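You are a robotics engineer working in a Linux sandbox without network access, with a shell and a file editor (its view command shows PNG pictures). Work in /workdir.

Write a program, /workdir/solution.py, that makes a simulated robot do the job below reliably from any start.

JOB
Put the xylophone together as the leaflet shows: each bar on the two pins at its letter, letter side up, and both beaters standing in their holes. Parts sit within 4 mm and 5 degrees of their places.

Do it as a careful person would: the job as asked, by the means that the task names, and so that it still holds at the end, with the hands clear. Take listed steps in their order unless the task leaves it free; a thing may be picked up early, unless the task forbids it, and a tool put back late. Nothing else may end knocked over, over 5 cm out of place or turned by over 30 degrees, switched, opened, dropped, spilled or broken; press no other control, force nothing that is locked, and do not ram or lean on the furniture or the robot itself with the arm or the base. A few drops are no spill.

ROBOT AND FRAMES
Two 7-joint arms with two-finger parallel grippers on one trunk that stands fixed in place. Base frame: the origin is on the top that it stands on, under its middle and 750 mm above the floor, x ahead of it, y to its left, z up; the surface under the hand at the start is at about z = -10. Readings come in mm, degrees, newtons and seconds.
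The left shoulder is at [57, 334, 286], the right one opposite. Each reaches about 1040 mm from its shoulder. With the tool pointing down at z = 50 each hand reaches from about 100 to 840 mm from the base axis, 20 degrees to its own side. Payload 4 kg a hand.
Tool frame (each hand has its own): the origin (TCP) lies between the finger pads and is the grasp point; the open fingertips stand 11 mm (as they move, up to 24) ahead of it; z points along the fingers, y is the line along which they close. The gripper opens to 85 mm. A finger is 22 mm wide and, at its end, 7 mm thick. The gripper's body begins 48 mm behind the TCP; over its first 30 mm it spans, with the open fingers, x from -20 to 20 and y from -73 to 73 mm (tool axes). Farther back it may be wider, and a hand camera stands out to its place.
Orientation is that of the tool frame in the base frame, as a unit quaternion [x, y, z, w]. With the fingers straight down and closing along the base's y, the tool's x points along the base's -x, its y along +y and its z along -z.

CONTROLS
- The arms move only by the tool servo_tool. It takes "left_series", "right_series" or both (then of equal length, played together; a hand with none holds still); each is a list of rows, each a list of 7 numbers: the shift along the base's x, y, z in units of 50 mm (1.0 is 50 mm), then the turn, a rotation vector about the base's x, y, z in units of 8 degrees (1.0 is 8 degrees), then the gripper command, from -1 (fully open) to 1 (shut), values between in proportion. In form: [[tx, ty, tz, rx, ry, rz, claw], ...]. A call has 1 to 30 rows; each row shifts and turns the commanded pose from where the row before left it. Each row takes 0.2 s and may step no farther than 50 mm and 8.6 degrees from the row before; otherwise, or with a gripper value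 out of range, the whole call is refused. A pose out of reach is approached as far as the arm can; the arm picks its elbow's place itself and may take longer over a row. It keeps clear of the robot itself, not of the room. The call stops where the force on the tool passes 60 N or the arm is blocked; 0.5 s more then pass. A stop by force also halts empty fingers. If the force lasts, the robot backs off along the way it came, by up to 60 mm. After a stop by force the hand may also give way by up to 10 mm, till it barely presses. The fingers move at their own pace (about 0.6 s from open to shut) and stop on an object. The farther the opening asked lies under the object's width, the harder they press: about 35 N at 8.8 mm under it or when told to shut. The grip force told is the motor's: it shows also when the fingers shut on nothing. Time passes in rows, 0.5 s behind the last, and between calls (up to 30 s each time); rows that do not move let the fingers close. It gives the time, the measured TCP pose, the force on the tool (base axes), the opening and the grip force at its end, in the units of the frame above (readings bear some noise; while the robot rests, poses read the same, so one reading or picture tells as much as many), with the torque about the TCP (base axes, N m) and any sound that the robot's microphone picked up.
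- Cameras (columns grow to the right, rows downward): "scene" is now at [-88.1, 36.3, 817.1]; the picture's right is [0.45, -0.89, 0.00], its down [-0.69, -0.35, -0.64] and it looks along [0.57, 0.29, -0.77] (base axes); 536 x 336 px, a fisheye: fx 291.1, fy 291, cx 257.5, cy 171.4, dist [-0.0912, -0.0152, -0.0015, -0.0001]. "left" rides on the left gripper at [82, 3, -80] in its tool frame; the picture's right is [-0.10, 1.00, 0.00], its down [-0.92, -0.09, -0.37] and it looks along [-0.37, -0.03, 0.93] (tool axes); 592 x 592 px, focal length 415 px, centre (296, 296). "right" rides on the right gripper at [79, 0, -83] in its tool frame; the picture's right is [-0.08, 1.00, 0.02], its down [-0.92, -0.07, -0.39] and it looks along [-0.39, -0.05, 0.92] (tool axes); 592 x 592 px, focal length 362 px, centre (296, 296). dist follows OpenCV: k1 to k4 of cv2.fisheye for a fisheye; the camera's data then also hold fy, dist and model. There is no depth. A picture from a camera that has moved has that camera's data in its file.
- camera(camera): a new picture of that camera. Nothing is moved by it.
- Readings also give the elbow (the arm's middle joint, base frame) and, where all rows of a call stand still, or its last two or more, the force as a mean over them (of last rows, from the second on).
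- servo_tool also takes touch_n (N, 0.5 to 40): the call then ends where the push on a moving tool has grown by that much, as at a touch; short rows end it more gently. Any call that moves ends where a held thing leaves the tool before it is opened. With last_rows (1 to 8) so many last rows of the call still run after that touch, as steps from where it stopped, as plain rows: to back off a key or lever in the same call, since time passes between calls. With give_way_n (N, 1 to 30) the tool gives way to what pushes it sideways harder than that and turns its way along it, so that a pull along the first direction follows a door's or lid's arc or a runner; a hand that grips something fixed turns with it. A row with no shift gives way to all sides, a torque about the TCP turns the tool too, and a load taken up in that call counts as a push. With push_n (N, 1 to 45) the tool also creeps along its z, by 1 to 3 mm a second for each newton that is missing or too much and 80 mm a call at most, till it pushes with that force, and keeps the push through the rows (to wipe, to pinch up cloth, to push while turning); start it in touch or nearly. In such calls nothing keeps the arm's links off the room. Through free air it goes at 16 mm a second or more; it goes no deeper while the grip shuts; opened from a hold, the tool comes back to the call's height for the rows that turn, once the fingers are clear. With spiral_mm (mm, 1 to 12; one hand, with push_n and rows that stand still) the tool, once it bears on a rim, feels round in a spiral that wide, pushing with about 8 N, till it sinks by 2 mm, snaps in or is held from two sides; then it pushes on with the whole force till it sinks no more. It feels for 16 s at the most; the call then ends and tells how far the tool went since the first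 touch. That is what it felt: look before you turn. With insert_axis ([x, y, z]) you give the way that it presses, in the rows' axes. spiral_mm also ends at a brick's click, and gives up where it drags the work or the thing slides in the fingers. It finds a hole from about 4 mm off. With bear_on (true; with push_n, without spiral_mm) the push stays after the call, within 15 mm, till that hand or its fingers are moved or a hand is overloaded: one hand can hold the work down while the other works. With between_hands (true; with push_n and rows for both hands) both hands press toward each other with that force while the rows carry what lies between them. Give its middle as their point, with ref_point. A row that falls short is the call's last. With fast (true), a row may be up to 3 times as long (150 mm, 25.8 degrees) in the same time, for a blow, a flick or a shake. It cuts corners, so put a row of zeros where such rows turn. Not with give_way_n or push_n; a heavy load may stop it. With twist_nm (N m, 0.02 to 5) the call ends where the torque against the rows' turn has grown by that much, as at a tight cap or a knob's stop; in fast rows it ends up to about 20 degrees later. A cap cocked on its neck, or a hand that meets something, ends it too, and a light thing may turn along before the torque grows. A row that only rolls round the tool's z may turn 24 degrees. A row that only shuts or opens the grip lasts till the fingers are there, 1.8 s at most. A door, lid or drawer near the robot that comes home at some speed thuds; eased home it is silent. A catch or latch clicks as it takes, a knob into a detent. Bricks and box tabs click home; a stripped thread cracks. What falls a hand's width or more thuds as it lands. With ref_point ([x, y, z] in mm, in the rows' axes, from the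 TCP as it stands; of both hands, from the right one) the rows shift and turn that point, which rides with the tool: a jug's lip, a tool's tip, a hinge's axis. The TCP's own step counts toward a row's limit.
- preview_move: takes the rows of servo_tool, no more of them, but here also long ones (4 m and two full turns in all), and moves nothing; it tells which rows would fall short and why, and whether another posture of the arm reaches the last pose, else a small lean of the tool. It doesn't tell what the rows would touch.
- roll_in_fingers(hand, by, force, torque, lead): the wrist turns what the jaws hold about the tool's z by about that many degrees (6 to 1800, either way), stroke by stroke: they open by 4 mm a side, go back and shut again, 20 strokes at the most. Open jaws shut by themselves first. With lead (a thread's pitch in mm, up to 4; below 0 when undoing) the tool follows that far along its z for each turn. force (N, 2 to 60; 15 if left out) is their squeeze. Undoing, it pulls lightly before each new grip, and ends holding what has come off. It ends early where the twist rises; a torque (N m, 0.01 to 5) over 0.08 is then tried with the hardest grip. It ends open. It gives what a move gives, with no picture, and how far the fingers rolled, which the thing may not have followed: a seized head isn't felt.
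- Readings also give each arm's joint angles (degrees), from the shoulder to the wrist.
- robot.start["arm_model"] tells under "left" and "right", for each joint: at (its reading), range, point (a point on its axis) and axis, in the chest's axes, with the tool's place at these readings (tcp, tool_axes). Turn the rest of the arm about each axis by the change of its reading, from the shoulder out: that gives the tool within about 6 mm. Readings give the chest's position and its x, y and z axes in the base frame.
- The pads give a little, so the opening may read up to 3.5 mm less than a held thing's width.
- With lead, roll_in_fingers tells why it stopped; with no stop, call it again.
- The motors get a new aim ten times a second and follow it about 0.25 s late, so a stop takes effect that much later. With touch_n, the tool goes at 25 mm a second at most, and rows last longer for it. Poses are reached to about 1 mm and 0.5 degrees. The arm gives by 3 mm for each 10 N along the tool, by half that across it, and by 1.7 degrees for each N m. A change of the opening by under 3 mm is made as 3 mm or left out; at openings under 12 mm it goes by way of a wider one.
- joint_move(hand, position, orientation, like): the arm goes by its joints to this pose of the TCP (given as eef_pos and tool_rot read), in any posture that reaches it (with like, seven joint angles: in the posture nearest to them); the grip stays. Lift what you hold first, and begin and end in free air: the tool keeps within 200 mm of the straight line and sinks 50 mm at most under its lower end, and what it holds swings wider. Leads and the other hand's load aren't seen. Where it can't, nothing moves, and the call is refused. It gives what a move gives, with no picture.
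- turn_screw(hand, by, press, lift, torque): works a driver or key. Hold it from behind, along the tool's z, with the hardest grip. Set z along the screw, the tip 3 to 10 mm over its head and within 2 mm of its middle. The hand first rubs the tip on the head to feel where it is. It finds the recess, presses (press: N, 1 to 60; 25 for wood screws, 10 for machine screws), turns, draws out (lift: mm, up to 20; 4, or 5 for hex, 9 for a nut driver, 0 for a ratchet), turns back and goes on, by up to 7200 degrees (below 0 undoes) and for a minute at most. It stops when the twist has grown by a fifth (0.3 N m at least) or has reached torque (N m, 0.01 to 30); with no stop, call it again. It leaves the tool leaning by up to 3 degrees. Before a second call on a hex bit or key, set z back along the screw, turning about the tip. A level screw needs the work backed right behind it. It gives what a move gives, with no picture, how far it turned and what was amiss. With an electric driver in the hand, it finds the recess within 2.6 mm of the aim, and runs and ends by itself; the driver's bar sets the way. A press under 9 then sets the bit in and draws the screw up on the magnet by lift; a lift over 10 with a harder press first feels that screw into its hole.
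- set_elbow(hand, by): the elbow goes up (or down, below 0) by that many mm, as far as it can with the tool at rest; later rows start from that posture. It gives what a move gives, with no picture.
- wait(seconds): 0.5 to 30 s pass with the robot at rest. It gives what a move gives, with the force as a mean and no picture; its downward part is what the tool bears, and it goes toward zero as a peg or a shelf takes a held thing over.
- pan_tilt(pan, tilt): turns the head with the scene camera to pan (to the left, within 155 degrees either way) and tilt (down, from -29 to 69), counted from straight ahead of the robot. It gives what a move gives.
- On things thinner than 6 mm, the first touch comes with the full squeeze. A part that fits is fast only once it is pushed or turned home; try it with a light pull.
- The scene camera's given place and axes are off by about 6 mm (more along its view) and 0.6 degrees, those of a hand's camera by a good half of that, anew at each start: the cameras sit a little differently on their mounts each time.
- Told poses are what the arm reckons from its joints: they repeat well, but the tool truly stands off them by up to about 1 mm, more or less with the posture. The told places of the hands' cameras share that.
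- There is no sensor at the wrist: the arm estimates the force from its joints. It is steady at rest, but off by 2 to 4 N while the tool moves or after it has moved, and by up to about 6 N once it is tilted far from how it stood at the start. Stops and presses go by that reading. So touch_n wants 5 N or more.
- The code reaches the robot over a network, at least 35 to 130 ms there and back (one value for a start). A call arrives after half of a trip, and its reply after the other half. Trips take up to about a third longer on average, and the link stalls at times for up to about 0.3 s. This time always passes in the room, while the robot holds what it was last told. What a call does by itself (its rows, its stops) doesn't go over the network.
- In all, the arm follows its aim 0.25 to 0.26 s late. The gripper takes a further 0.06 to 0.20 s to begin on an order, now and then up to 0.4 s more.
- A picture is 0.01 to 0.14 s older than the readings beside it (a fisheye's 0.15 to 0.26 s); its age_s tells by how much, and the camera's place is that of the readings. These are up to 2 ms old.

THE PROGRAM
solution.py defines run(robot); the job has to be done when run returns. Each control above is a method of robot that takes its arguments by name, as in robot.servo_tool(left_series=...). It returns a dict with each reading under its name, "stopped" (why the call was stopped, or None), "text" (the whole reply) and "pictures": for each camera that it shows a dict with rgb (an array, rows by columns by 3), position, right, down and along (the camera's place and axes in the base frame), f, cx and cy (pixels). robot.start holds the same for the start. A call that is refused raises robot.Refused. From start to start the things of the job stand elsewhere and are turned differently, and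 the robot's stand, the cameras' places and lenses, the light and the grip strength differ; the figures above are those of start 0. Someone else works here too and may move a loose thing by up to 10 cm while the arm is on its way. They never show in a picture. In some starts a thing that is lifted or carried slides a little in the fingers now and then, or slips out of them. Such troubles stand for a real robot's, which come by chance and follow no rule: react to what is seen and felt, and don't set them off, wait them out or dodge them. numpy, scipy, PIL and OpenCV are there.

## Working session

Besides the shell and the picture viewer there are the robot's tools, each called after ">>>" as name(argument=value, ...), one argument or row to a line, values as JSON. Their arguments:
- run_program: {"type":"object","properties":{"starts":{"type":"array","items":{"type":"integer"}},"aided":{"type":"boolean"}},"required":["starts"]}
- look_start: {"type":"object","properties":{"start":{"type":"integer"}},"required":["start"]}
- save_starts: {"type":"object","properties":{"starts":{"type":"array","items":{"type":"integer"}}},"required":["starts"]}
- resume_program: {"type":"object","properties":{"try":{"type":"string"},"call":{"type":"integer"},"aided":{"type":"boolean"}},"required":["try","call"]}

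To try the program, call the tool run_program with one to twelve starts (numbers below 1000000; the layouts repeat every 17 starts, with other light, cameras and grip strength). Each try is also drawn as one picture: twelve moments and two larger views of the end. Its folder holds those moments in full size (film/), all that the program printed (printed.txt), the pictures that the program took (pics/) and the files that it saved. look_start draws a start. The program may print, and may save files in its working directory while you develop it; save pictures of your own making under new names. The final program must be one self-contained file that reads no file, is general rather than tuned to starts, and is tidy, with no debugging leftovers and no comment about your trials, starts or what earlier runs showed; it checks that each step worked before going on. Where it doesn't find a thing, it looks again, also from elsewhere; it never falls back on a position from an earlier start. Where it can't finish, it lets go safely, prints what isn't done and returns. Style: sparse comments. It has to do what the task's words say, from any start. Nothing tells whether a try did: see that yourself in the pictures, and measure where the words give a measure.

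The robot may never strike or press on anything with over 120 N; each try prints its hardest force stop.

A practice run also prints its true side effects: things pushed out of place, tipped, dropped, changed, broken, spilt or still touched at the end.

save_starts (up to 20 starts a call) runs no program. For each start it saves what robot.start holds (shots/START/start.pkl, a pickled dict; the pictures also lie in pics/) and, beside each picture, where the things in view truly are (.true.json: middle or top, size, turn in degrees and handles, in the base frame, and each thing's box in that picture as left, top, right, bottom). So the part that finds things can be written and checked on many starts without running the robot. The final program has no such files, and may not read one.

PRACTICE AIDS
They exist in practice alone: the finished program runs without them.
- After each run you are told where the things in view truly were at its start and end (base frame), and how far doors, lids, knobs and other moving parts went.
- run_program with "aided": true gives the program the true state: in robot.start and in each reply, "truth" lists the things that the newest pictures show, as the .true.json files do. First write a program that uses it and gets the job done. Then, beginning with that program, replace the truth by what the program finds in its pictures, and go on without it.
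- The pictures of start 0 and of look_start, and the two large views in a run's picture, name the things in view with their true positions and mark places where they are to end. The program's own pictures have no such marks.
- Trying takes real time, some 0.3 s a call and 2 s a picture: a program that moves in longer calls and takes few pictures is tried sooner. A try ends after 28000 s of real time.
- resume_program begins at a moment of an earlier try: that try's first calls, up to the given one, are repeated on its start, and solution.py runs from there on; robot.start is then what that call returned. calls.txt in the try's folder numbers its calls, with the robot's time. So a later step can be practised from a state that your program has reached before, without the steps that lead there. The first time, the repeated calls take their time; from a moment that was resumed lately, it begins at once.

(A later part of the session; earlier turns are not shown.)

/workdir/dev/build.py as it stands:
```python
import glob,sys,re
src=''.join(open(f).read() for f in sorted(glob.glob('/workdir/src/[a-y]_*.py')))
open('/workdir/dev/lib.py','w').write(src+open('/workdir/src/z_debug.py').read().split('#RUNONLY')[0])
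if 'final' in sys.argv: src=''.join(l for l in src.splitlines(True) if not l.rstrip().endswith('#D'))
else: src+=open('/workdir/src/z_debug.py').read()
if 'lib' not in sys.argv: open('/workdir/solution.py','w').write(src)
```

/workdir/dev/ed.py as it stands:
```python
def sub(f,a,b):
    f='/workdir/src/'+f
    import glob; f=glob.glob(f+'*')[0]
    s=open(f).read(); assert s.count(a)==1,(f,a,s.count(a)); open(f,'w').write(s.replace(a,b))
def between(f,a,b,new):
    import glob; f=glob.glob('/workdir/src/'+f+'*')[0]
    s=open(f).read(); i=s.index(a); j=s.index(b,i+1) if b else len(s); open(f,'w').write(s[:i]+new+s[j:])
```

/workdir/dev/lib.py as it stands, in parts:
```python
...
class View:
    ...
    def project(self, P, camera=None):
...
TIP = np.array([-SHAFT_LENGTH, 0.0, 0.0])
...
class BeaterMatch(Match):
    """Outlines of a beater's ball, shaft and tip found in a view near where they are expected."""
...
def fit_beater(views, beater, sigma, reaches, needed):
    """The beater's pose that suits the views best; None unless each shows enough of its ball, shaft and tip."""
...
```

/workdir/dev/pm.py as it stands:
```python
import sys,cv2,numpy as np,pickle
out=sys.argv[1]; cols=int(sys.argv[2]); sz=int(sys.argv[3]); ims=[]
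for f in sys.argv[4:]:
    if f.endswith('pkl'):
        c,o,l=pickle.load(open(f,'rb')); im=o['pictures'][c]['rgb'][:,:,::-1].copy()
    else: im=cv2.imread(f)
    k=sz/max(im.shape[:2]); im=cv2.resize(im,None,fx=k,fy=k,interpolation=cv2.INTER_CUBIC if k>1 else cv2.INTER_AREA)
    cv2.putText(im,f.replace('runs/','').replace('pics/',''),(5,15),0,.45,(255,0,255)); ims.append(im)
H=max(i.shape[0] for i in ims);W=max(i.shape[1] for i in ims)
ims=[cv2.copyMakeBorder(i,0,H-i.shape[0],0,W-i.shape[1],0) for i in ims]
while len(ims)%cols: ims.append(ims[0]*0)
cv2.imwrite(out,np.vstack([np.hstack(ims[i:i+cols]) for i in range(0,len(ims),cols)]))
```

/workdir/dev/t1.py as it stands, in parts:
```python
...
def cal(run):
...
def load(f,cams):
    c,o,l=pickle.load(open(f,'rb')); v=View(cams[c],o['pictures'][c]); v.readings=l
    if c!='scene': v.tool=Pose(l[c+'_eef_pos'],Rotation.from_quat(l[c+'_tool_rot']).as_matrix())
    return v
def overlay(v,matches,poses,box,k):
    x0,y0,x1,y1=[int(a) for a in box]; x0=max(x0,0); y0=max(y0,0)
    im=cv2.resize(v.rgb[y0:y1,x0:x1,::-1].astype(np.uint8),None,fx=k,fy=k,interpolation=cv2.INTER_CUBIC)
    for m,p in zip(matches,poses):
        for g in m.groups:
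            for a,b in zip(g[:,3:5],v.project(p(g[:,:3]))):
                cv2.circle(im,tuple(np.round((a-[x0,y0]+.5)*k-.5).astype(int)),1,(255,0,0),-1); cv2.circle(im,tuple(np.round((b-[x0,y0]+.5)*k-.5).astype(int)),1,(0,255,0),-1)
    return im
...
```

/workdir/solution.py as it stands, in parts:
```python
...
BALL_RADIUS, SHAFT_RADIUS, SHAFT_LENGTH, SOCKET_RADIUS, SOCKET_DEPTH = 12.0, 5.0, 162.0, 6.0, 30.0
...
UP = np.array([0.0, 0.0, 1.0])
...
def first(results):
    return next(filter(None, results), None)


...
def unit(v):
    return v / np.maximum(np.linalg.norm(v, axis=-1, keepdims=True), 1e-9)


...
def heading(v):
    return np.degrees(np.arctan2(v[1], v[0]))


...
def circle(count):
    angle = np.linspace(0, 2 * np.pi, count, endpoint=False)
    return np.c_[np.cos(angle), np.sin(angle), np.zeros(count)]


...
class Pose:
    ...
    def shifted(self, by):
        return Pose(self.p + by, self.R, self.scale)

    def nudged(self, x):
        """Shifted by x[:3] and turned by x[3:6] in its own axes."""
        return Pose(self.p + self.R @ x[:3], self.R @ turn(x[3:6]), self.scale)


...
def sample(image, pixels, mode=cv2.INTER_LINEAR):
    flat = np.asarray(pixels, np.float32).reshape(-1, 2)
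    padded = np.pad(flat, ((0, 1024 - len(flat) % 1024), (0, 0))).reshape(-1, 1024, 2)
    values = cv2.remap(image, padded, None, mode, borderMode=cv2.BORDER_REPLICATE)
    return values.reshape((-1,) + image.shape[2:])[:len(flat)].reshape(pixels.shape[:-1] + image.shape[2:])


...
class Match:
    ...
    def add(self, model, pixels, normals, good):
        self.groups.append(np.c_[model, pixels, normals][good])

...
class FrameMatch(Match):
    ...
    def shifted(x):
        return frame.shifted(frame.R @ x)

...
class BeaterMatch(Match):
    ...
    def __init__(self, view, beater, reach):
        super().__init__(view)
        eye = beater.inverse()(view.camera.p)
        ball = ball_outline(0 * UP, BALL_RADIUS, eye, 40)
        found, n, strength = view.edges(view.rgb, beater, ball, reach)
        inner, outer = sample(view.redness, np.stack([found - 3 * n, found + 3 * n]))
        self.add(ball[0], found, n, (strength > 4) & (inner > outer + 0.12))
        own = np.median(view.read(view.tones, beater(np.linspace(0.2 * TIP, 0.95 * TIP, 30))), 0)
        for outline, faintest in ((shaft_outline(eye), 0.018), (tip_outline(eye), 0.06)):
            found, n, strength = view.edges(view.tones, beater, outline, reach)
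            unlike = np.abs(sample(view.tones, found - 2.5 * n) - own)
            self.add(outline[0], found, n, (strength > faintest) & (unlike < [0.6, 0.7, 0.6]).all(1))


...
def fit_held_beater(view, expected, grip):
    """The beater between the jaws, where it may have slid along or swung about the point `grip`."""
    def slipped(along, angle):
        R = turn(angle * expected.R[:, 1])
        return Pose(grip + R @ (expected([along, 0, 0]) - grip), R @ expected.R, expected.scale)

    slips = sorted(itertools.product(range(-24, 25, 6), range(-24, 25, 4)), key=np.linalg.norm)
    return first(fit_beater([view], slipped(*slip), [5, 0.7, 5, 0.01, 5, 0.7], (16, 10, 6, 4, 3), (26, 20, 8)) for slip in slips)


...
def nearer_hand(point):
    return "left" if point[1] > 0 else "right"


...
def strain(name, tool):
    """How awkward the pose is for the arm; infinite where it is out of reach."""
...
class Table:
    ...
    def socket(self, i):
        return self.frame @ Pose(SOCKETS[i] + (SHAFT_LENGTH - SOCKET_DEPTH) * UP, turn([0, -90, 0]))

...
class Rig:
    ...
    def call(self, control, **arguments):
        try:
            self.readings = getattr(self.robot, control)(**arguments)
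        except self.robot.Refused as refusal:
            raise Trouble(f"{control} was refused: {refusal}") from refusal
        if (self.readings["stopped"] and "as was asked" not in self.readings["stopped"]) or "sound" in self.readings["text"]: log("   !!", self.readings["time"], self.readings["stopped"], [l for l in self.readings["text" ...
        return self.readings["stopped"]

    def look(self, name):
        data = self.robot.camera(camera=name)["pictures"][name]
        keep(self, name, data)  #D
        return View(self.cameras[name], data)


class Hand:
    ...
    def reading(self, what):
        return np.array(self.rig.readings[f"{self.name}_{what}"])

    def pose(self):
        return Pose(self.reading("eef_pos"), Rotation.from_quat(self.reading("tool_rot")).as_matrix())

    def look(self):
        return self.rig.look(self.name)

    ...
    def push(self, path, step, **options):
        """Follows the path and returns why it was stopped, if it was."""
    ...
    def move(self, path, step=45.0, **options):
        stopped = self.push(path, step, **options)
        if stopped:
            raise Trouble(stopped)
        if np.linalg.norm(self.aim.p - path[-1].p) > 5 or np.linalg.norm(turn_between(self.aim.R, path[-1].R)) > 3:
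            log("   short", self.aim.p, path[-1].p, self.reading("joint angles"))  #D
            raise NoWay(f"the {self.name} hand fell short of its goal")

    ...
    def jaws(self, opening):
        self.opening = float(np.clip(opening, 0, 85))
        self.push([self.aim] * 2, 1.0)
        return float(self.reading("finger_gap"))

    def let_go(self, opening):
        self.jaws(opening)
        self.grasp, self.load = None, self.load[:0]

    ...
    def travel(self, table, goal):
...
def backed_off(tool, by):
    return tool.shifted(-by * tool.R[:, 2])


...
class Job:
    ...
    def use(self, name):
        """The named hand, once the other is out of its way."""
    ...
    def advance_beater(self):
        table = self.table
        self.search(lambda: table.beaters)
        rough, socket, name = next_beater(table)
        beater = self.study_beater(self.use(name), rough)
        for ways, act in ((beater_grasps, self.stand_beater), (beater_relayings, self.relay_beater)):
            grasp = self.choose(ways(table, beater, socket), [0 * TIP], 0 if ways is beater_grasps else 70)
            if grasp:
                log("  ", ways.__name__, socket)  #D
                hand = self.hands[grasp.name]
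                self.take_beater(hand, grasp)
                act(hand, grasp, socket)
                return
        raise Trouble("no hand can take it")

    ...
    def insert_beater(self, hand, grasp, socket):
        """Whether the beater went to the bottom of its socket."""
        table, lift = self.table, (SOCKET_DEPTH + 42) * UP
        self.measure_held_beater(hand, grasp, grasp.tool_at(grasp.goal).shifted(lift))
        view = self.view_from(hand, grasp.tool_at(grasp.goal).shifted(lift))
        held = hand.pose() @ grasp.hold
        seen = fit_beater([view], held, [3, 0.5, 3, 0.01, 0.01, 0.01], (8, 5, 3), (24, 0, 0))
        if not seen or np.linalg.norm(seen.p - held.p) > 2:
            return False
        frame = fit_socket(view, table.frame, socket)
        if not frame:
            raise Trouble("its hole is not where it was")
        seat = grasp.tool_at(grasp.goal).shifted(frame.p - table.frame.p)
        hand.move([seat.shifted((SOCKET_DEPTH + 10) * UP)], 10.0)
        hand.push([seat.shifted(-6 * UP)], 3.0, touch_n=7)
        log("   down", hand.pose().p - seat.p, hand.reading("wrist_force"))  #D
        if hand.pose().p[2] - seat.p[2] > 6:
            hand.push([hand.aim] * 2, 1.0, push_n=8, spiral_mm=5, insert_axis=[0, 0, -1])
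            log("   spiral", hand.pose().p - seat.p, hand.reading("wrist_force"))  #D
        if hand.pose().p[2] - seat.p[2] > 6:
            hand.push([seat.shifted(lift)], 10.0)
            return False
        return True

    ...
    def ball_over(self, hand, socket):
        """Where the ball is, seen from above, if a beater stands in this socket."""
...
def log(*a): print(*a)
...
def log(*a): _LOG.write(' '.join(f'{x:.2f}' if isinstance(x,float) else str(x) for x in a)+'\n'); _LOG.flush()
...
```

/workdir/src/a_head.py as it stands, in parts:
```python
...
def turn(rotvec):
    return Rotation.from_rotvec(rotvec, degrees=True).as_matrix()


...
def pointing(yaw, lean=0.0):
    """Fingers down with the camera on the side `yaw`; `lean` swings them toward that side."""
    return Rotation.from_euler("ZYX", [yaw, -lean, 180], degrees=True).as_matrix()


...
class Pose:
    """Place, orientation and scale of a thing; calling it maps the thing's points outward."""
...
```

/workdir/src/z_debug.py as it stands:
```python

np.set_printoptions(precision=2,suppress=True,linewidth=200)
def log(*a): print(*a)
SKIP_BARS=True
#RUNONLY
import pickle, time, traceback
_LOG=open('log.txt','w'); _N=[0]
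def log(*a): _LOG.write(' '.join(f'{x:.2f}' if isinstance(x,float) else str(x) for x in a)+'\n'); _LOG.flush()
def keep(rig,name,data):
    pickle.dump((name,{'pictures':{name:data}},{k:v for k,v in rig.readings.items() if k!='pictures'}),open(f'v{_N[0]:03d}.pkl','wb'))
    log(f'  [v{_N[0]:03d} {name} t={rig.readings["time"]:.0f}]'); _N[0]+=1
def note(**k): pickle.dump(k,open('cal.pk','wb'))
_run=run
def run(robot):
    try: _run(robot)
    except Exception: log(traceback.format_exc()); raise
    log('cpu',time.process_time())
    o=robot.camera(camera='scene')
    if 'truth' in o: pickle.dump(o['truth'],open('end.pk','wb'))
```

```bash
cd /workdir && python3 dev/ev.py; for r in runs/014_*; do echo $r; sed -n '/BEATER 1/,$p' $r/log.txt | grep -B1 -E "^   (socket|down|spiral|ball|straight|gap)" | grep -v -E "^--|\[v" | cut -c1-70 | tr -s ' ' | tr '\n' ';'; echo; done
```

```text
014_start1 t=1136]  BAD C 645 BAD D 691 BAD E 303 BAD F 287 BAD G 378 BAD A 307 BAD H 531 BAD c 388 BAD d 233 BAD e 254 BAD f 454 BAD g 535 frame moved 0.6 bars<=0.0 beaters [(185.4, 87), (179.9, 93)]
     BEATER 1 v018 TROUBLE it is not seen in the jaws
     BEATER 1 v028 TROUBLE it is not seen in the jaws
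     BEATER 1 v038 TROUBLE it is not seen in the jaws
     BEATER 1 v048 TROUBLE it is not seen in the jaws
     BEATER 1 v058 TROUBLE it is not seen in the jaws
     BEATER 1 v068 TROUBLE it is not seen in the jaws
     BEATER 1 v078 TROUBLE it is not seen in the jaws
     BEATER 1 v088 TROUBLE it is not seen in the jaws
     BEATER 2 v098 TROUBLE it is not seen in the jaws
     BEATER 2 v108 TROUBLE it is not seen in the jaws
     BEATER 2 v118 TROUBLE it is not seen in the jaws
     BEATER 2 v128 TROUBLE it is not seen in the jaws
     BEATER 2 v138 TROUBLE it is not seen in the jaws
     BEATER 2 v148 TROUBLE it is not seen in the jaws
     BEATER 2 v158 TROUBLE it is not seen in the jaws
     BEATER 2 v168 TROUBLE it is not seen in the jaws
014_start7 t=205]  BAD C 302 BAD D 593 BAD E 439 BAD F 268 BAD G 431 BAD A 319 BAD H 404 BAD c 320 BAD d 471 BAD e 454 BAD f 686 BAD g 207 frame moved 0.6 bars<=0.0 beaters [(2.0, 0), (2.8, 0)]
014_start10 t=222]  BAD C 290 BAD D 698 BAD E 188 BAD F 355 BAD G 499 BAD A 356 BAD H 323 BAD c 277 BAD d 343 BAD e 441 BAD f 581 BAD g 999 frame moved 0.8 bars<=0.0 beaters [(2.8, 0), (1.3, 1)]
014_start13 t=292]  BAD C 733 BAD D 274 BAD E 138 BAD F 252 BAD G 335 BAD A 468 BAD H 262 BAD c 278 BAD d 620 BAD e 334 BAD f 244 BAD g 180 frame moved 0.2 bars<=0.0 beaters [(1.2, 0), (6.4, 5)]
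runs/014_start1
 beater fit [ 0.57 -0.01 0.28 0. -0.09 -0.02] [20 76 15]; gap -0.29 [-0.8 1.3 3.6] [ 22.5 35.3 7. 133.4 35.7 20.9 36; beater fit [ 1.03 0.32 0.47 0. -0.38 0.01] [26 63 7]; gap -0.29 [-0.7 1. 4.6] [-20.9 39. 8.2 123. -45.6 38.2 -24; beater fit [ 0.35 -0.06 0.18 0. 0.05 -0.05] [22 75 14]; gap 0.11 [0.8 0.9 1. ] [ 36.3 37.2 26.6 134.2 1.8 16.5 71.9]; beater fit [ 1. 0.34 -0.07 0. -0.47 0.06] [25 69 5]; gap -0.29 [-1.5 1. 3.1] [-24.3 38.6 3.2 123.2 -42. 35.7 -27; beater fit [ 0.13 0.27 -0.73 -0. 0.23 -0.04] [19 75 13]; gap 0.11 [-1.5 2.9 2.3] [ 34.9 37.3 26.8 134.7 1.8 15.5 73.; beater fit [ 0.79 0.03 0.43 0. -0.34 0. ] [24 68 8]; gap -0.29 [-2.5 0.6 3. ] [-27.6 38.8 -2.6 123.6 -38.5 33. -32; beater fit [ 0.6 0.08 0.78 -0. -0.15 0.01] [23 69 15]; gap -0.29 [-1.8 2.5 1.6] [ 39.6 38.3 31. 134.3 -7.2 16.6 81; beater fit [ 1.04 0.33 0.51 0. -0.55 0.05] [19 72 6]; gap 0.11 [-1.2 1.1 4.8] [-19.6 38.9 8.9 123.6 -47.2 38.3 -23.; beater fit [ 0.47 -0.29 0.18 0. 0.01 0.01] [21 73 15]; gap -0.29 [0.9 1.4 3.8] [ 37. 37.6 27.7 134.6 0.1 15.8 74.1]; beater fit [ 0.82 0.27 0.48 -0. -0.38 -0.05] [27 75 10]; gap -0.29 [0.4 0.6 3.6] [-24.2 38.7 2.4 123.7 -42.7 35.1 -27.5]; beater fit [ 0.21 -0.55 0.5 0. -0.13 -0.02] [20 77 14]; gap -0.29 [-0.6 1.1 1. ] [ 36.2 37.4 27. 134.3 1.6 16. 72; beater fit [ 0.56 0.19 0.63 -0. -0.34 0. ] [26 69 5]; gap -0.29 [-0.6 -0.7 2.8] [-24. 38.8 3.1 123.9 -43.6 35.5 -26; beater fit [ 0.65 -0.25 0.59 0. -0.18 0.04] [25 69 15]; gap 0.11 [-1.6 1.9 1.7] [ 36.4 37.5 27. 134. 1.4 16.6 73.; beater fit [ 0.63 0.41 0.27 0. -0.32 0.04] [24 71 8]; gap -0.29 [-1.6 1.2 2. ] [-23.4 38.6 3.5 123.8 -43.3 35.5 -27; beater fit [ 0.45 -0.29 0.09 -0. 0.12 -0.05] [20 77 15]; gap -0.29 [-0.2 -0.5 3.5] [ 36.2 37.4 27. 134.5 1.4 15.7 73; beater fit [ 0.8 0.3 0.34 -0. -0.25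 0.01] [26 68 7]; gap -0.29 [-0.5 0.3 3.8] [-23.3 38.6 3.6 124.1 -43.7 35.4 -26;
runs/014_start10
 beater fit [ 2.09 -2.1 0.57 -0. -0.24 -0.1 ] [33 74 8]; gap -0.10 [-0.4 0.2 2.1] [ 30. 57.9 -28.9 78.9 12.4 36; beater fit [ 0.09 -0.11 -0.48 0. -0. 0. ] [37 46 0]; socket [-0.19 0.39 -0. ] [40]; down [0.22 0.03 1.76] [2.5 0.1 4.2]; beater fit [ 0.04 -0.35 0.2 -0. -2.3 -0.02] [34 19 11]; ball [-0.31 0.53 0.04]; beater fit [ 1.28 0.34 0. 0. -0.04 -0. ] [33 77 10]; gap -0.10 [-0.1 1.5 -2.6] [ -8.3 40.8 -12.5 117.6 -33.1 20.6 -72; beater fit [ 0.49 0.2 0.29 -0. -0. 0. ] [32 63 3]; socket [-0.63 -0.06 -0. ] [40]; down [-0.14 0.61 1.91] [ 1.4 -0.4 -0.4]; beater fit [ 0.04 -0.21 0.24 0. 0.09 1.8 ] [38 6 3]; ball [-2.43 6.31 0.04]; beater fit [ 0.04 -0.18 0.61 0. -1.17 -1.18] [30 35 13]; ball [0.3 1.77 0.04]; beater fit [ 0.03 -0.39 0.2 -0. -5.32 1.49] [33 47 12]; ball [-2.3 6.18 0.03]; straightened 23.6 [ 1.1 0.5 -0.8]; beater fit [ 0.05 -0.08 0.21 0. 0.31 0.18] [35 70 0]; ball [ 0.09 -0.84 0.05];
runs/014_start13
 beater fit [ 1.28 -0.01 1.38 -0. -0.12 -0.22] [33 73 2]; gap -0.30 [ 0.4 -0.8 0.3] [-28.4 49.6 9.3 90.5 -25.2 57.3 -28; beater fit [-0.3 0.13 -0.09 0. -0. 0. ] [38 46 15]; socket [-1.43 -1.37 -0. ] [40]; down [ 0.71 -0.05 1.49] [ 0.1 -0.5 -0.6]; beater fit [ 0.02 0.26 -0.32 0. -2.24 1.16] [39 27 8]; ball [-9.95 12.57 0.02]; beater fit [ 1.11 -0.5 1.68 -0. -0.45 -0.03] [37 71 6]; gap -0.30 [-0.8 0.3 -0.9] [ 1.1 39.2 16.6 124.8 27.9 12.5 83; beater fit [ 0.16 0.29 0.05 0. -0. 0. ] [38 51 9]; socket [-0.88 -1.35 -0. ] [40]; down [ 0.52 -0.08 1.37] [ 0.3 -0.9 -2.2]; beater fit [ 0.05 -0.12 -0.16 -0. -1.6 0.77] [30 53 4]; ball [-7.03 -0.32 0.05]; beater fit [ 0.02 0.05 -0.14 -0. 0.97 -1.05] [38 37 0]; ball [-7.24 -0.42 0.02]; elbow [ 16.8 -14.9 -42.4 121.4 -15.1 55.7 16.9]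 [ 30.1 -12.6 -33.; straightened 26.0 [-0.5 -1.2 0.9]; beater fit [ 0. 0.29 -0.2 -0. -3.67 -1.3 ] [40 59 13]; ball [-10.66 12.9 0. ]; straightened 26.0 [-0.1 0.4 1.2]; beater fit [ 0.05 0.03 -0.09 -0. -2.53 -1.03] [36 41 2]; ball [ -6.31 -12.38 0.05]; straightened 26.0 [ 0.7 -0.7 1. ]; beater fit [ 0.04 0.08 0. -0. 2.03 3.02] [40 62 4]; ball [-10.43 12.17 0.04]; straightened 26.0 [-0.6 -1.4 1.3]; beater fit [0.03 2.37 1.28 0. 2.5 0.92] [40 61 15]; ball [-1.86 10.81 0.03]; elbow [ 26.5 -16.9 -30. 124.3 -12.2 55.9 12.4] [ 47.5 -14.7 -15.; straightened 26.0 [ 1.1 -0.6 0.8]; beater fit [0.04 0.26 0.11 0. 1.95 3.02] [40 65 8]; ball [-10.35 12.27 0.04]; straightened 26.0 [-0.2 0.9 1.1];
runs/014_start7
 beater fit [ 1.27 0.35 2.25 0. -0.73 -0.05] [30 75 15]; gap 0.06 [-0.9 0.2 2.5] [-17.9 36.9 -10.7 127. -47.6 12.6 -70.; beater fit [-0.05 -0.36 -0.3 0. 0. 0. ] [36 52 1]; socket [ 1.49 -0.1 0. ] [40]; down [-0.21 0.41 2.01] [-1.9 -2.1 -0.7]; beater fit [ 0.03 0.21 -0.11 0. -0.08 0.31] [33 27 15]; ball [ 2.66 -2.6 0.03]; beater fit [ 0.67 -0.33 1.41 0. 1.18 -0.04] [32 72 8]; gap -0.34 [-1.2 -1.5 5.6] [37. 50.3 23.1 95.2 -4.1 57.6 37.9]; beater fit [ 0.11 0.39 -0.17 -0. 0. 0. ] [36 61 11]; socket [ 2.09 2.49 -0. ] [32]; down [0.05 0.43 2.46] [0.2 1.3 1.1]; beater fit [ 0.03 -0.18 0.22 0. -1.29 0.82] [36 45 11]; ball [ 4.65 -12.4 0.03]; beater fit [ 0.04 0.45 0.08 0. -1.41 1.03] [36 41 12]; ball [ 5.12 -12.65 0.04]; straightened 23.6 [-0.2 0.3 3.9]; beater fit [ 0.04 -0.04 -0.18 -0. -0.29 0.41] [39 35 13]; ball [ 1.66 -2.17 0.04]; beater fit [ 0.03 0.15 -0.15 0. -0.3 0.63] [35 32 13]; ball [ 1.03 -2.16 0.03];
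```

```bash
cd /workdir && grep -A3 "\[v018" runs/014_start1/log.txt; cat > dev/g4.py <<'E'
import sys; sys.path.insert(0,'dev')
from t1 import *
run='runs/014_start1'; F,cams,_=cal(run); v=load(run+'/v018.pkl',cams)
B=v.tool@Pose([73,0,-8],pointing(0).T@turn([0,-20,0]),F.scale)
B=fit_beater([v],B,[5,.7,5,.01,5,.7],(16,10,6,4,3),(0,0,0))
q=v.project(B([0*TIP,TIP])); print(q)
cv2.imwrite('dev/m.png',overlay(v,[BeaterMatch(v,B,3)],[B],[200,0,420,560],1.6))
E
python3 dev/g4.py; grep -n "servo_tool" runs/014_start13/calls.txt | grep touch_n | head -3 | cut -c1-60
```

```text
  [v018 right t=124]
   beater fit [ 1.47  0.08  1.44 -0.   -0.32  0.32] [19 59 15]
   beater fit [ 1.39  0.09 -3.34  0.    3.64  0.32] [18 59 15]
   beater fit [ 1.19  0.09  6.29 -0.   -4.29  0.32] [20 59 15]
   beater fit [-3.56 -0.04 -0.31  0.    0.77  0.06] [ 4 61 15]
[[289.    62.76]
 [322.23 480.27]]
```

View /workdir/dev/m.png

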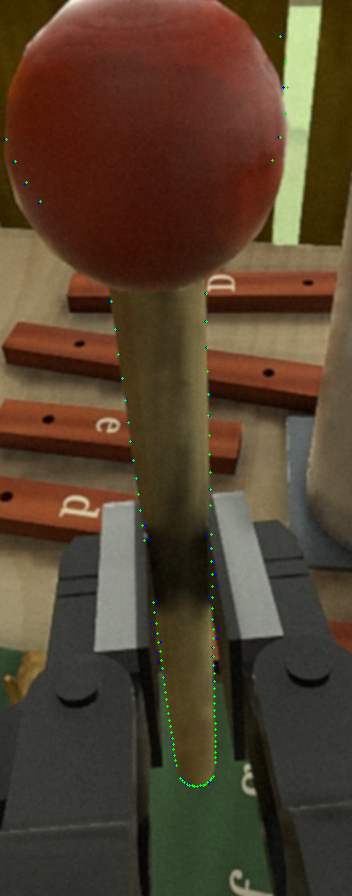

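```bash
cd /workdir && python3 - <<'E'
import sys; sys.path.insert(0,'dev')
from ed import *
sub('e_','''        inner, outer = sample(view.redness, np.stack([found - 3 * n, found + 3 * n]))
        self.add(ball[0], found, n, (strength > 4) & (inner > outer + 0.12))''','''        inner, outer = sample(view.redness, np.stack([0.8 * found + 0.2 * view.project(beater.p) - n, found + 3 * n]))
        self.add(ball[0], found, n, (strength > 2.5) & (inner > outer + 0.12))''')
sub('e_',"(26, 20, 8)","(18, 20, 8)")
sub('i_',"(8, 5, 3), (24, 0, 0)","(8, 5, 3), (16, 0, 0)")
sub('i_',"[0 * TIP], 0 if ways","[[BALL_RADIUS, 0, 0]], 0 if ways")
E
python3 dev/build.py; sed -i 's/^B=fit_beater.*/B=fit_held_beater(v,B,v.tool([0,0,18]))/' dev/g4.py; python3 dev/g4.py | tail -4; (python3 dev/t7.py shots;  python3 dev/t7.py) | grep -E "FALSE"
cat >> solution.py <<'E'
def exp_stand(self, hand, grasp, socket):
    place=self.table.socket(socket)
    def ball():
        global log
        l=log; log=lambda *a:None; v=hand.look(); B=hand.pose()@grasp.hold
        b=first(fit_beater([v],B.nudged(np.array([0,y,z,0,0,0.])),[5,10,10,.01,.01,3],(20,14,10,6,4,3),(28,0,0)) for y in (0,6,-6,12,-12) for z in (0,10,-10)); log=l
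        return None if b is None else (b.p-place.p)@grasp.goal.R
    for trial in range(15):
        if not self.insert_beater(hand, grasp, socket): continue
        V=trial%5; seat=hand.aim
        if V in (1,3): hand.push([hand.aim.shifted(-1.2*UP)]*3,1.0)
        if V==4: hand.push([hand.aim]*5,1.0,give_way_n=1)
        f=hand.reading('wrist_force'); b0=ball(); b1=None
        if V>=2: hand.jaws(14); hand.jaws(14); b1=ball()
        hand.jaws(24); self.rig.call('wait',seconds=1); b2=ball()
        log('EXP',V,f,b0,b1,b2)
        hand.jaws(0); hand.push([hand.aim.shifted(70*UP)],5.0)
    self.insert_beater(hand, grasp, socket); hand.let_go(24); hand.push([backed_off(hand.aim, 50)], 15.0)
    raise SystemExit
Job.stand_beater=exp_stand
_r2=run
def run(robot):
    try: _r2(robot)
    except SystemExit: pass
E
```

```text
   beater fit [ 0.35 -0.09  3.78 -0.   -2.38  0.03] [ 5 58 15]
   beater fit [-0.46  0.04  1.69 -0.   -0.25  0.09] [27 58 15]
[[290.96  92.  ]
 [322.25 480.29]]
```

>>> run_program(
  starts=[13],
  aided=true,
)

```text
start 13: the program ran to its end; ended at 1298 s after 977 calls; force stops 0; side effects: none; picture: runs/015_start13/film.png
truly, at the start (base frame, mm): xylophone frame middle [276.0, -140.0, 28.0], turned 84.0 degrees; low c note bar middle [512.0, 344.0, -2.0], turned -111.0 degrees; low d note bar middle [192.0, -566.0, -2.0], turned 87.0 degrees; low e note bar middle [228.0, -393.0, -2.0], turned 86.0 degrees; low f note bar middle [132.0, -443.0, -2.0], turned 84.0 degrees; low g note bar middle [122.0, -495.0, -2.0], turned -97.0 degrees; low a note bar middle [367.0, 297.0, -2.0], turned -80.0 degrees; low h note bar middle [273.0, 137.0, -2.0], turned -100.0 degrees; high c note bar middle [332.0, 183.0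, -2.0], turned 83.0 degrees; high d note bar middle [159.0, -656.0, -2.0], turned 82.0 degrees; high e note bar middle [586.0, 112.0, -2.0], turned -147.0 degrees; high f note bar middle [461.0, 185.0, -2.0], turned 16.0 degrees; high g note bar middle [293.0, 234.0, -2.0], turned 85.0 degrees; beater middle [426.0, -504.0, 0.0], turned -155.0 degrees; beater middle [476.0, -501.0, 11.0], turned 9.0 degrees; leaflet middle [602.0, -187.0, 122.0], turned -94.0 degrees
truly, at the end (base frame, mm): xylophone frame middle [274.0, -139.0, 28.0], turned 85.0 degrees; low c note bar middle [512.0, 344.0, -2.0], turned -111.0 degrees; low d note bar middle [192.0, -566.0, -2.0], turned 87.0 degrees; low e note bar middle [228.0, -393.0, -2.0], turned 86.0 degrees; low f note bar middle [132.0, -443.0, -2.0], turned 84.0 degrees; low g note bar middle [122.0, -495.0, -2.0], turned -97.0 degrees; low a note bar middle [367.0, 297.0, -2.0], turned -80.0 degrees; low h note bar middle [273.0, 137.0, -2.0], turned -100.0 degrees; high c note bar middle [332.0, 183.0, -2.0], turned 83.0 degrees; high d note bar middle [159.0, -656.0, -2.0], turned 82.0 degrees; high e note bar middle [586.0, 112.0, -2.0], turned -147.0 degrees; high f note bar middle [461.0, 185.0, -2.0], turned 16.0 degrees; high g note bar middle [293.0, 234.0, -2.0], turned 85.0 degrees; beater middle [171.0, 10.0, 107.0], turned -14.0 degrees; beater middle [178.0, 79.0, 107.0], turned 166.0 degrees
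A beater is not in its hole: it was not found.
A beater is not in its hole: it was not found.
```

```bash
cd /workdir && grep -E "EXP|down|TROUBLE|spiral" runs/015_start13/log.txt | tr -s ' ' | cut -c1-130
```

```text
 down [-0.13 0.11 1.86] [-0.7 -1.5 -1. ]
EXP 0 [-0.7 -1.5 -1. ] [1.4 1.13 2.27] None [ 1.25 -0.7 2.42]
 down [0.37 0.17 1.31] [ 0.1 -1.3 -0.6]
EXP 1 [ 0.2 -1.5 1.4] [1.32 0.59 2.39] None [ 1.08 3.46 -7.44]
 down [-0.14 0.01 1.71] [ 1. -0.6 -1.4]
EXP 2 [ 1. -0.6 -1.4] [1.08 0.76 0.62] [ 0.93 -1.17 2.31] [ 0.82 -1.22 2.12]
 down [-0.38 0.18 1.33] [ 0.7 -0.3 -2.6]
EXP 3 [-0.2 -1.9 0.6] [ 0.92 -0.39 2.75] [1.06 0.92 7.08] [0.72 2.17 3.29]
 down [-1.17 0.27 1.04] [ 0. -0.4 -1.6]
EXP 4 [-0.6 -0.2 -3.4] [1. 1.72 1.07] None [ 0.6 0.35 -9.34]
TROUBLE it is not seen in the jaws
 down [-0.06 -0.13 1.97] [-0.3 -0.3 -2. ]
EXP 0 [-0.3 -0.3 -2. ] [1.65 1.21 1.07] None [ 1.9 1.45 -3.77]
 down [-0.56 0.17 1.46] [-0.9 -1. -2.2]
EXP 1 [-1.3 -0.7 0.2] [1.62 1.34 0.06] None [1.41 6.38 3.83]
 down [0.24 0.1 1.58] [ 0. -1.4 -1.8]
EXP 2 [ 0. -1.4 -1.8] [1.6 0.76 0.56] [ 1.73 -2.24 -3.02] [ 1.4 -10.22 -4.83]
 down [ 0.34 -0.25 0.99] [ 0. -2. -1.4]
EXP 3 [ 0. -1.3 0.2] [1.45 1.56 0.76] [1.4 0.96 3.45] [1.31 0.99 3.35]
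 down [0.23 0.06 1.53] [ 0.9 -0.6 -1.4]
EXP 4 [ 1. -0.5 -1.7] [1.54 0.43 1.31] [ 1.22 -3.12 -9.56] [ 1.25 -3.26 -9.57]
TROUBLE it is not seen in the jaws
TROUBLE it was not found
TROUBLE it was not found
TROUBLE it was not found
TROUBLE it was not found
TROUBLE it was not found
TROUBLE it was not found
TROUBLE it was not found
TROUBLE it was not found
TROUBLE it was not found
TROUBLE it was not found
TROUBLE it was not found
TROUBLE it was not found
TROUBLE it was not found
TROUBLE it was not found
```

```bash
cd /workdir && python3 dev/build.py; cat >> solution.py <<'E'
def exp_str(self, socket):
    table=self.table; place=table.socket(socket); hand=self.use(nearer_hand(place.p)); D=25*place.scale; rng=np.random.default_rng(socket)
    def toolat(p,d):
        return min((backed_off(Pose(p,pointing(heading(d)+side,lean)),14) for lean in (0,-20,20) for side in (90,-90)),key=lambda t:strain(hand.name,t)+20*(t.R[2,2]>-.99))
    def nudge(a,b,spare,step):
        t=toolat(a,b-a); hand.opening=D+spare; hand.travel(table,backed_off(t,50)); hand.move([t],8.0)
        e=t.shifted(b-a+unit(b-a)*spare/2); hand.move([e,e,e],step); hand.move([backed_off(e,50).shifted(-unit(b-a)*3)],5.0)
    ball=self.ball_over(hand,socket)
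    for trial in range(20):
        V='ABCDE'[trial%5]
        for _ in range(3):
            if np.hypot(*(ball-place.p)[:2])>5: break
            nudge(ball,place.p+8*circle(360)[rng.integers(360)],10,6.0); ball=self.ball_over(hand,socket)
        b0=ball
        if V in 'AB':
            t=toolat(place.p,ball-place.p); hand.opening=64.; hand.travel(table,backed_off(t,60)); hand.move([t],10.)
            hand.jaws(D-1 if V=='A' else D+1.2); hand.jaws(D+10); hand.move([backed_off(t,60)],15.)
        elif V=='C': nudge(ball,place.p,6,1.0)
        elif V=='D':
            o=(ball-place.p)@table.frame.R; i=int(np.argmax(np.abs(o[:2]))); mid=place.p+table.frame.R[:,i]*o[i]
            if abs(o[1-i])>3: nudge(ball,mid,6,1.0); ball=self.ball_over(hand,socket)
            nudge(ball,place.p,6,1.0)
        else:
            t=toolat(ball,ball-place.p); hand.opening=D+12; hand.travel(table,backed_off(t,50)); hand.move([t],10.); hand.jaws(D-1)
            r=np.degrees(np.cross(ball-place.p,UP)/(SHAFT_LENGTH*place.scale)); e=backed_off(Pose(place.p+.3*UP,turn(r)@t.R),14)
            hand.move([e,e],3.0); hand.jaws(D+3); hand.jaws(D+10); hand.move([backed_off(e,60)],15.)
        ball=self.ball_over(hand,socket)
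        log('EXP',V,((b0-place.p)@table.frame.R)[:2].round(),((ball-place.p)@table.frame.R)[:2].round(1))
Job.straighten_beater=exp_str
E
```

```text
(no output)
```

>>> run_program(
  starts=[13,1],
  aided=true,
)

```text
start 13: the program ran to its end; ended at 1256 s after 845 calls; force stops 0; side effects: none; picture: runs/016_start13/film.png
truly, at the start (base frame, mm): xylophone frame middle [276.0, -140.0, 28.0], turned 84.0 degrees; low c note bar middle [512.0, 344.0, -2.0], turned -111.0 degrees; low d note bar middle [192.0, -566.0, -2.0], turned 87.0 degrees; low e note bar middle [228.0, -393.0, -2.0], turned 86.0 degrees; low f note bar middle [132.0, -443.0, -2.0], turned 84.0 degrees; low g note bar middle [122.0, -495.0, -2.0], turned -97.0 degrees; low a note bar middle [367.0, 297.0, -2.0], turned -80.0 degrees; low h note bar middle [273.0, 137.0, -2.0], turned -100.0 degrees; high c note bar middle [332.0, 183.0, -2.0], turned 83.0 degrees; high d note bar middle [159.0, -656.0, -2.0], turned 82.0 degrees; high e note bar middle [586.0, 112.0, -2.0], turned -147.0 degrees; high f note bar middle [461.0, 185.0, -2.0], turned 16.0 degrees; high g note bar middle [293.0, 234.0, -2.0], turned 85.0 degrees; beater middle [426.0, -504.0, 0.0], turned -155.0 degrees; beater middle [476.0, -501.0, 11.0], turned 9.0 degrees; leaflet middle [602.0, -187.0, 122.0], turned -94.0 degrees
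truly, at the end (base frame, mm): xylophone frame middle [276.0, -140.0, 28.0], turned 84.0 degrees; low c note bar middle [512.0, 344.0, -2.0], turned -111.0 degrees; low d note bar middle [192.0, -566.0, -2.0], turned 87.0 degrees; low e note bar middle [228.0, -393.0, -2.0], turned 86.0 degrees; low f note bar middle [132.0, -443.0, -2.0], turned 84.0 degrees; low g note bar middle [122.0, -495.0, -2.0], turned -97.0 degrees; low a note bar middle [367.0, 297.0, -2.0], turned -80.0 degrees; low h note bar middle [273.0, 137.0, -2.0], turned -100.0 degrees; high c note bar middle [332.0, 183.0, -2.0], turned 83.0 degrees; high d note bar middle [159.0, -656.0, -2.0], turned 82.0 degrees; high e note bar middle [586.0, 112.0, -2.0], turned -147.0 degrees; high f note bar middle [461.0, 185.0, -2.0], turned 16.0 degrees; high g note bar middle [293.0, 234.0, -2.0], turned 85.0 degrees; beater middle [181.0, 10.0, 107.0], turned -16.0 degrees; beater middle [188.0, 72.0, 107.0], turned 166.0 degrees

start 1: the program crashed; ended at 528 s after 356 calls; force stops 0; side effects: none; picture: runs/016_start1/film.png
truly, at the start (base frame, mm): xylophone frame middle [260.0, 15.0, 33.0], turned -95.0 degrees; low c note bar middle [186.0, -420.0, 4.0], turned -101.0 degrees; low d note bar middle [159.0, -499.0, 4.0], turned -88.0 degrees; low e note bar middle [315.0, 440.0, 4.0], turned -95.0 degrees; low f note bar middle [262.0, 389.0, 4.0], turned 85.0 degrees; low g note bar middle [572.0, 298.0, 4.0], turned 53.0 degrees; low a note bar middle [128.0, -236.0, 4.0], turned 85.0 degrees; low h note bar middle [388.0, 511.0, 4.0], turned -92.0 degrees; high c note bar middle [388.0, 324.0, 4.0], turned -5.0 degrees; high d note bar middle [221.0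, -302.0, 4.0], turned 84.0 degrees; high e note bar middle [213.0, -360.0, 4.0], turned 84.0 degrees; high f note bar middle [199.0, 298.0, 4.0], turned -93.0 degrees; high g note bar middle [217.0, 345.0, 4.0], turned 86.0 degrees; beater middle [346.0, -346.0, 6.0], turned -19.0 degrees; beater middle [393.0, -352.0, 14.0], turned 16.0 degrees; leaflet middle [571.0, -53.0, 124.0], turned -91.0 degrees
truly, at the end (base frame, mm): xylophone frame middle [260.0, 15.0, 33.0], turned -95.0 degrees; low c note bar middle [186.0, -420.0, 4.0], turned -101.0 degrees; low d note bar middle [159.0, -499.0, 4.0], turned -88.0 degrees; low e note bar middle [315.0, 440.0, 4.0], turned -95.0 degrees; low f note bar middle [262.0, 389.0, 4.0], turned 85.0 degrees; low g note bar middle [572.0, 298.0, 4.0], turned 53.0 degrees; low a note bar middle [128.0, -236.0, 4.0], turned 85.0 degrees; low h note bar middle [388.0, 511.0, 4.0], turned -92.0 degrees; high c note bar middle [388.0, 324.0, 4.0], turned -5.0 degrees; high d note bar middle [221.0, -302.0, 4.0], turned 84.0 degrees; high e note bar middle [213.0, -360.0, 4.0], turned 84.0 degrees; high f note bar middle [199.0, 298.0, 4.0], turned -93.0 degrees; high g note bar middle [217.0, 345.0, 4.0], turned 86.0 degrees; beater middle [352.0, -128.0, 113.0], turned 129.0 degrees; beater middle [354.0, -202.0, 114.0], turned -71.0 degrees; leaflet middle [571.0, -53.0, 124.0], turned -91.0 degrees
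Traceback (most recent call last):
  File "solution.py", line 1696, in run
    try: _run(robot)
         ~~~~^^^^^^^
  File "solution.py", line 1680, in run
    job.straighten_beater(socket)
    ~~~~~~~~~~~~~~~~~~~~~^^^^^^^^
  File "solution.py", line 1712, in exp_str
    if np.hypot(*(ball-place.p)[:2])>5: break
                  ~~~~^~~~~~~~
TypeError: unsupported operand type(s) for -: 'NoneType' and 'float'
```

```bash
cd /workdir && for s in 13 1; do grep -E "TROUBLE|spiral|Error" runs/016_start$s/log.txt | head -5; for V in A B C D E; do echo -n "$s $V: "; grep "EXP $V" runs/016_start$s/log.txt | cut -c7- | tr -s ' ' | sed 's/\] \[/ -> /; s/\. / /g' | tr '\n' ' '; echo; done; done
```

```text
13 A: [-13 12 -> -0.4 1.7] [ 6 12 -> -0.7 -1.8] [ 4 11 -> -0 1.3] [-13 12 ->  0.9 -2.5] [ 3 10 ->  0.7 -1.4] [ 6 -10 -> -12.9 -0.8] [ -4 -13 -> 0.5 2 ] [12 12 -> 11.7 11.8] 
13 B: [-13 -4 ->  1.4 -4 ] [ 12 -13 -> -1 0.4] [-13 -6 -> -12.9 11.7] [-12 11 ->  0.7 -2.2] [-1 11 ->  0.5 -0.9] [-13 -1 ->  1.5 -4 ] [12 -2 -> -1.4 0.5] [12 12 -> -2.2 -2.5] 
13 C: [-13 12 ->  1.1 -2 ] [ 12 -13 -> -2 0.3] [-13 12 ->  0.1 -1.2] [-13 11 -> -0.3 -1.9] [-13 12 ->  0.8 -1.2] [ 10 -13 -> -3.4 -3.7] [12 2 -> -2.6 0 ] [12 12 -> -1.5 -0.9] 
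13 D: [-13 12 -> 0.3 1.2] [ 12 -13 -> -2.4 0.5] [-12 12 ->  0.4 -1 ] [-1 -8 ->  1 -1.] [-13 -3 ->  1.2 -3.4] [-3 -4 -> -1.3 -1 ] [ -4 -13 -> -4.7 5.5] [12 12 -> -0.8 -0.8] 
13 E: [12 12 ->  0.3 -2.3] [ 12 -13 ->  4.1 11.5] [-13 -8 -> -12.9 11.6] [-12 -0 ->  1.3 -1.2] [-13 -7 ->  2 -3.5] [ -6 -13 -> -0.9 0.2] [-5 6 -> 11.6 11.7] [-6 -5 -> -0.6 -1.1] 
TROUBLE it is not seen in the jaws
TypeError: unsupported operand type(s) for -: 'NoneType' and 'float'
1 A: [ 6 -4 -> -1.3 -1.2] [ 8 11 -> 11.1 10.9] [12 -0 -> -1.7 -0.6] 
1 B: [11 7 -> -3.4 10.7] [11 11 -> -2.4 10.8] 
1 C: [-3 11 -> 11.4 4.5] [-2 11 -> -1.7 -3.4] 
1 D: [11 5 -> -2 -3.5] [11 -7 -> 0.8 6.4] 
1 E: [11 -2 ->  7.8 10.8] [1 6 -> 11.7 -0 ] 
```

```bash
cd /workdir && L=runs/016_start1/log.txt; n=$(grep -n TROUBLE $L | head -1 | cut -d: -f1); head -$n $L | tail -125 | head -12 | cut -c1-110; v=$(head -$n $L | grep -o "\[v[0-9]*" | tail -1 | cut -c2-); w=$(grep -o "\[v[0-9]*" $L | tail -1 | cut -c2-); python3 dev/pm.py dev/m.png 2 450 runs/016_start1/$v.pkl runs/016_start1/$w.pkl
```

```text
   elbow [-58.4 -31.7 -97.9 101.8 -21.2  68.9 -58.9] [-104.7  -12.5 -169.4  103.3   11.7   64.4  -93.5]
  [v004 left t=36]
  [v005 left t=40]
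   elbow [-105.9  -33.3 -147.6   77.6  -14.7   86.    14.8] [-110.1  -31.9 -155.3   77.9  -11.    84.9   11.4]
  [v006 left t=43]
  [v007 left t=48]
   elbow [-122.6  -18.8 -133.6  106.4  -34.3   79.   138.2] [-130.7  -16.6 -144.8  106.5  -31.3   76.6  134.7]
   unwind left [-130.7  -16.6 -144.8  106.5  -31.3   76.6  134.7]
  [v008 right t=70]
  [v009 right t=71]
  [v010 right t=78]
   elbow [  29.    26.2  -59.    97.9   36.2   75.  -117. ] [ 64.6  15.9  -6.8  99.1  16.2  66.  -97.2]
```

View /workdir/dev/m.png

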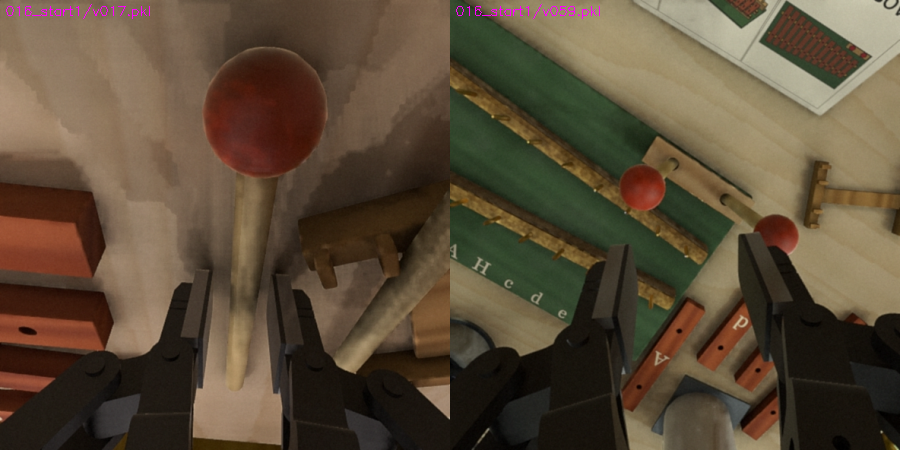

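```bash
cd /workdir && L=runs/016_start1/log.txt; grep -B14 -A1 TROUBLE $L | cut -c1-170; grep -A3 v059 $L | cut -c1-100
```

```text
   beater fit [ 0.01  0.29  0.83  0.   -3.99  1.54] [32 65 13]
   beater fit [ 0.37 -0.53  0.09 -0.    1.01  0.08] [35 68  0]
   beater fit [ 0.41 -0.4  -4.41  0.    2.89 -1.2 ] [31 73 13]
   beaters [array([ 349.48, -345.05,   15.11]), array([ 392.45, -351.8 ,   13.25])]
   rest 0.86 [ 420.04 -345.85   -4.77] 115.17
   studied [ 345.97 -344.81    6.6 ] 87.03
   grasp left cost 26.70 hold [73.05  0.   -8.71] 20.00 open 22.00 goal [ 351.68 -200.11  194.44] [ 0.94 -0.09 -0.34]
   beater_grasps 1
  [v016 left t=123]
   beater fit [ 0.96 -1.52  1.24 -0.   -0.07 -0.03] [35 76 13]
  [v017 left t=126]
   beater fit [ 0.86 -1.68  1.26 -0.   -0.13  0.01] [35 79 14]
   gap -0.30 [ 0.5  0.8 -0.3] [  50.4   67.   -32.9   57.    29.1   47.5 -165.4]
   elbow [  50.    65.   -34.6   56.3   29.4   50.6 -165.6] [  59.5   60.9   -8.8   56.9   -0.9   47.6 -149.5]
TROUBLE it is not seen in the jaws
  [v018 scene t=131]
  [v059 right t=528]
   ball None
Traceback (most recent call last):
  File "solution.py", line 1696, in run
```

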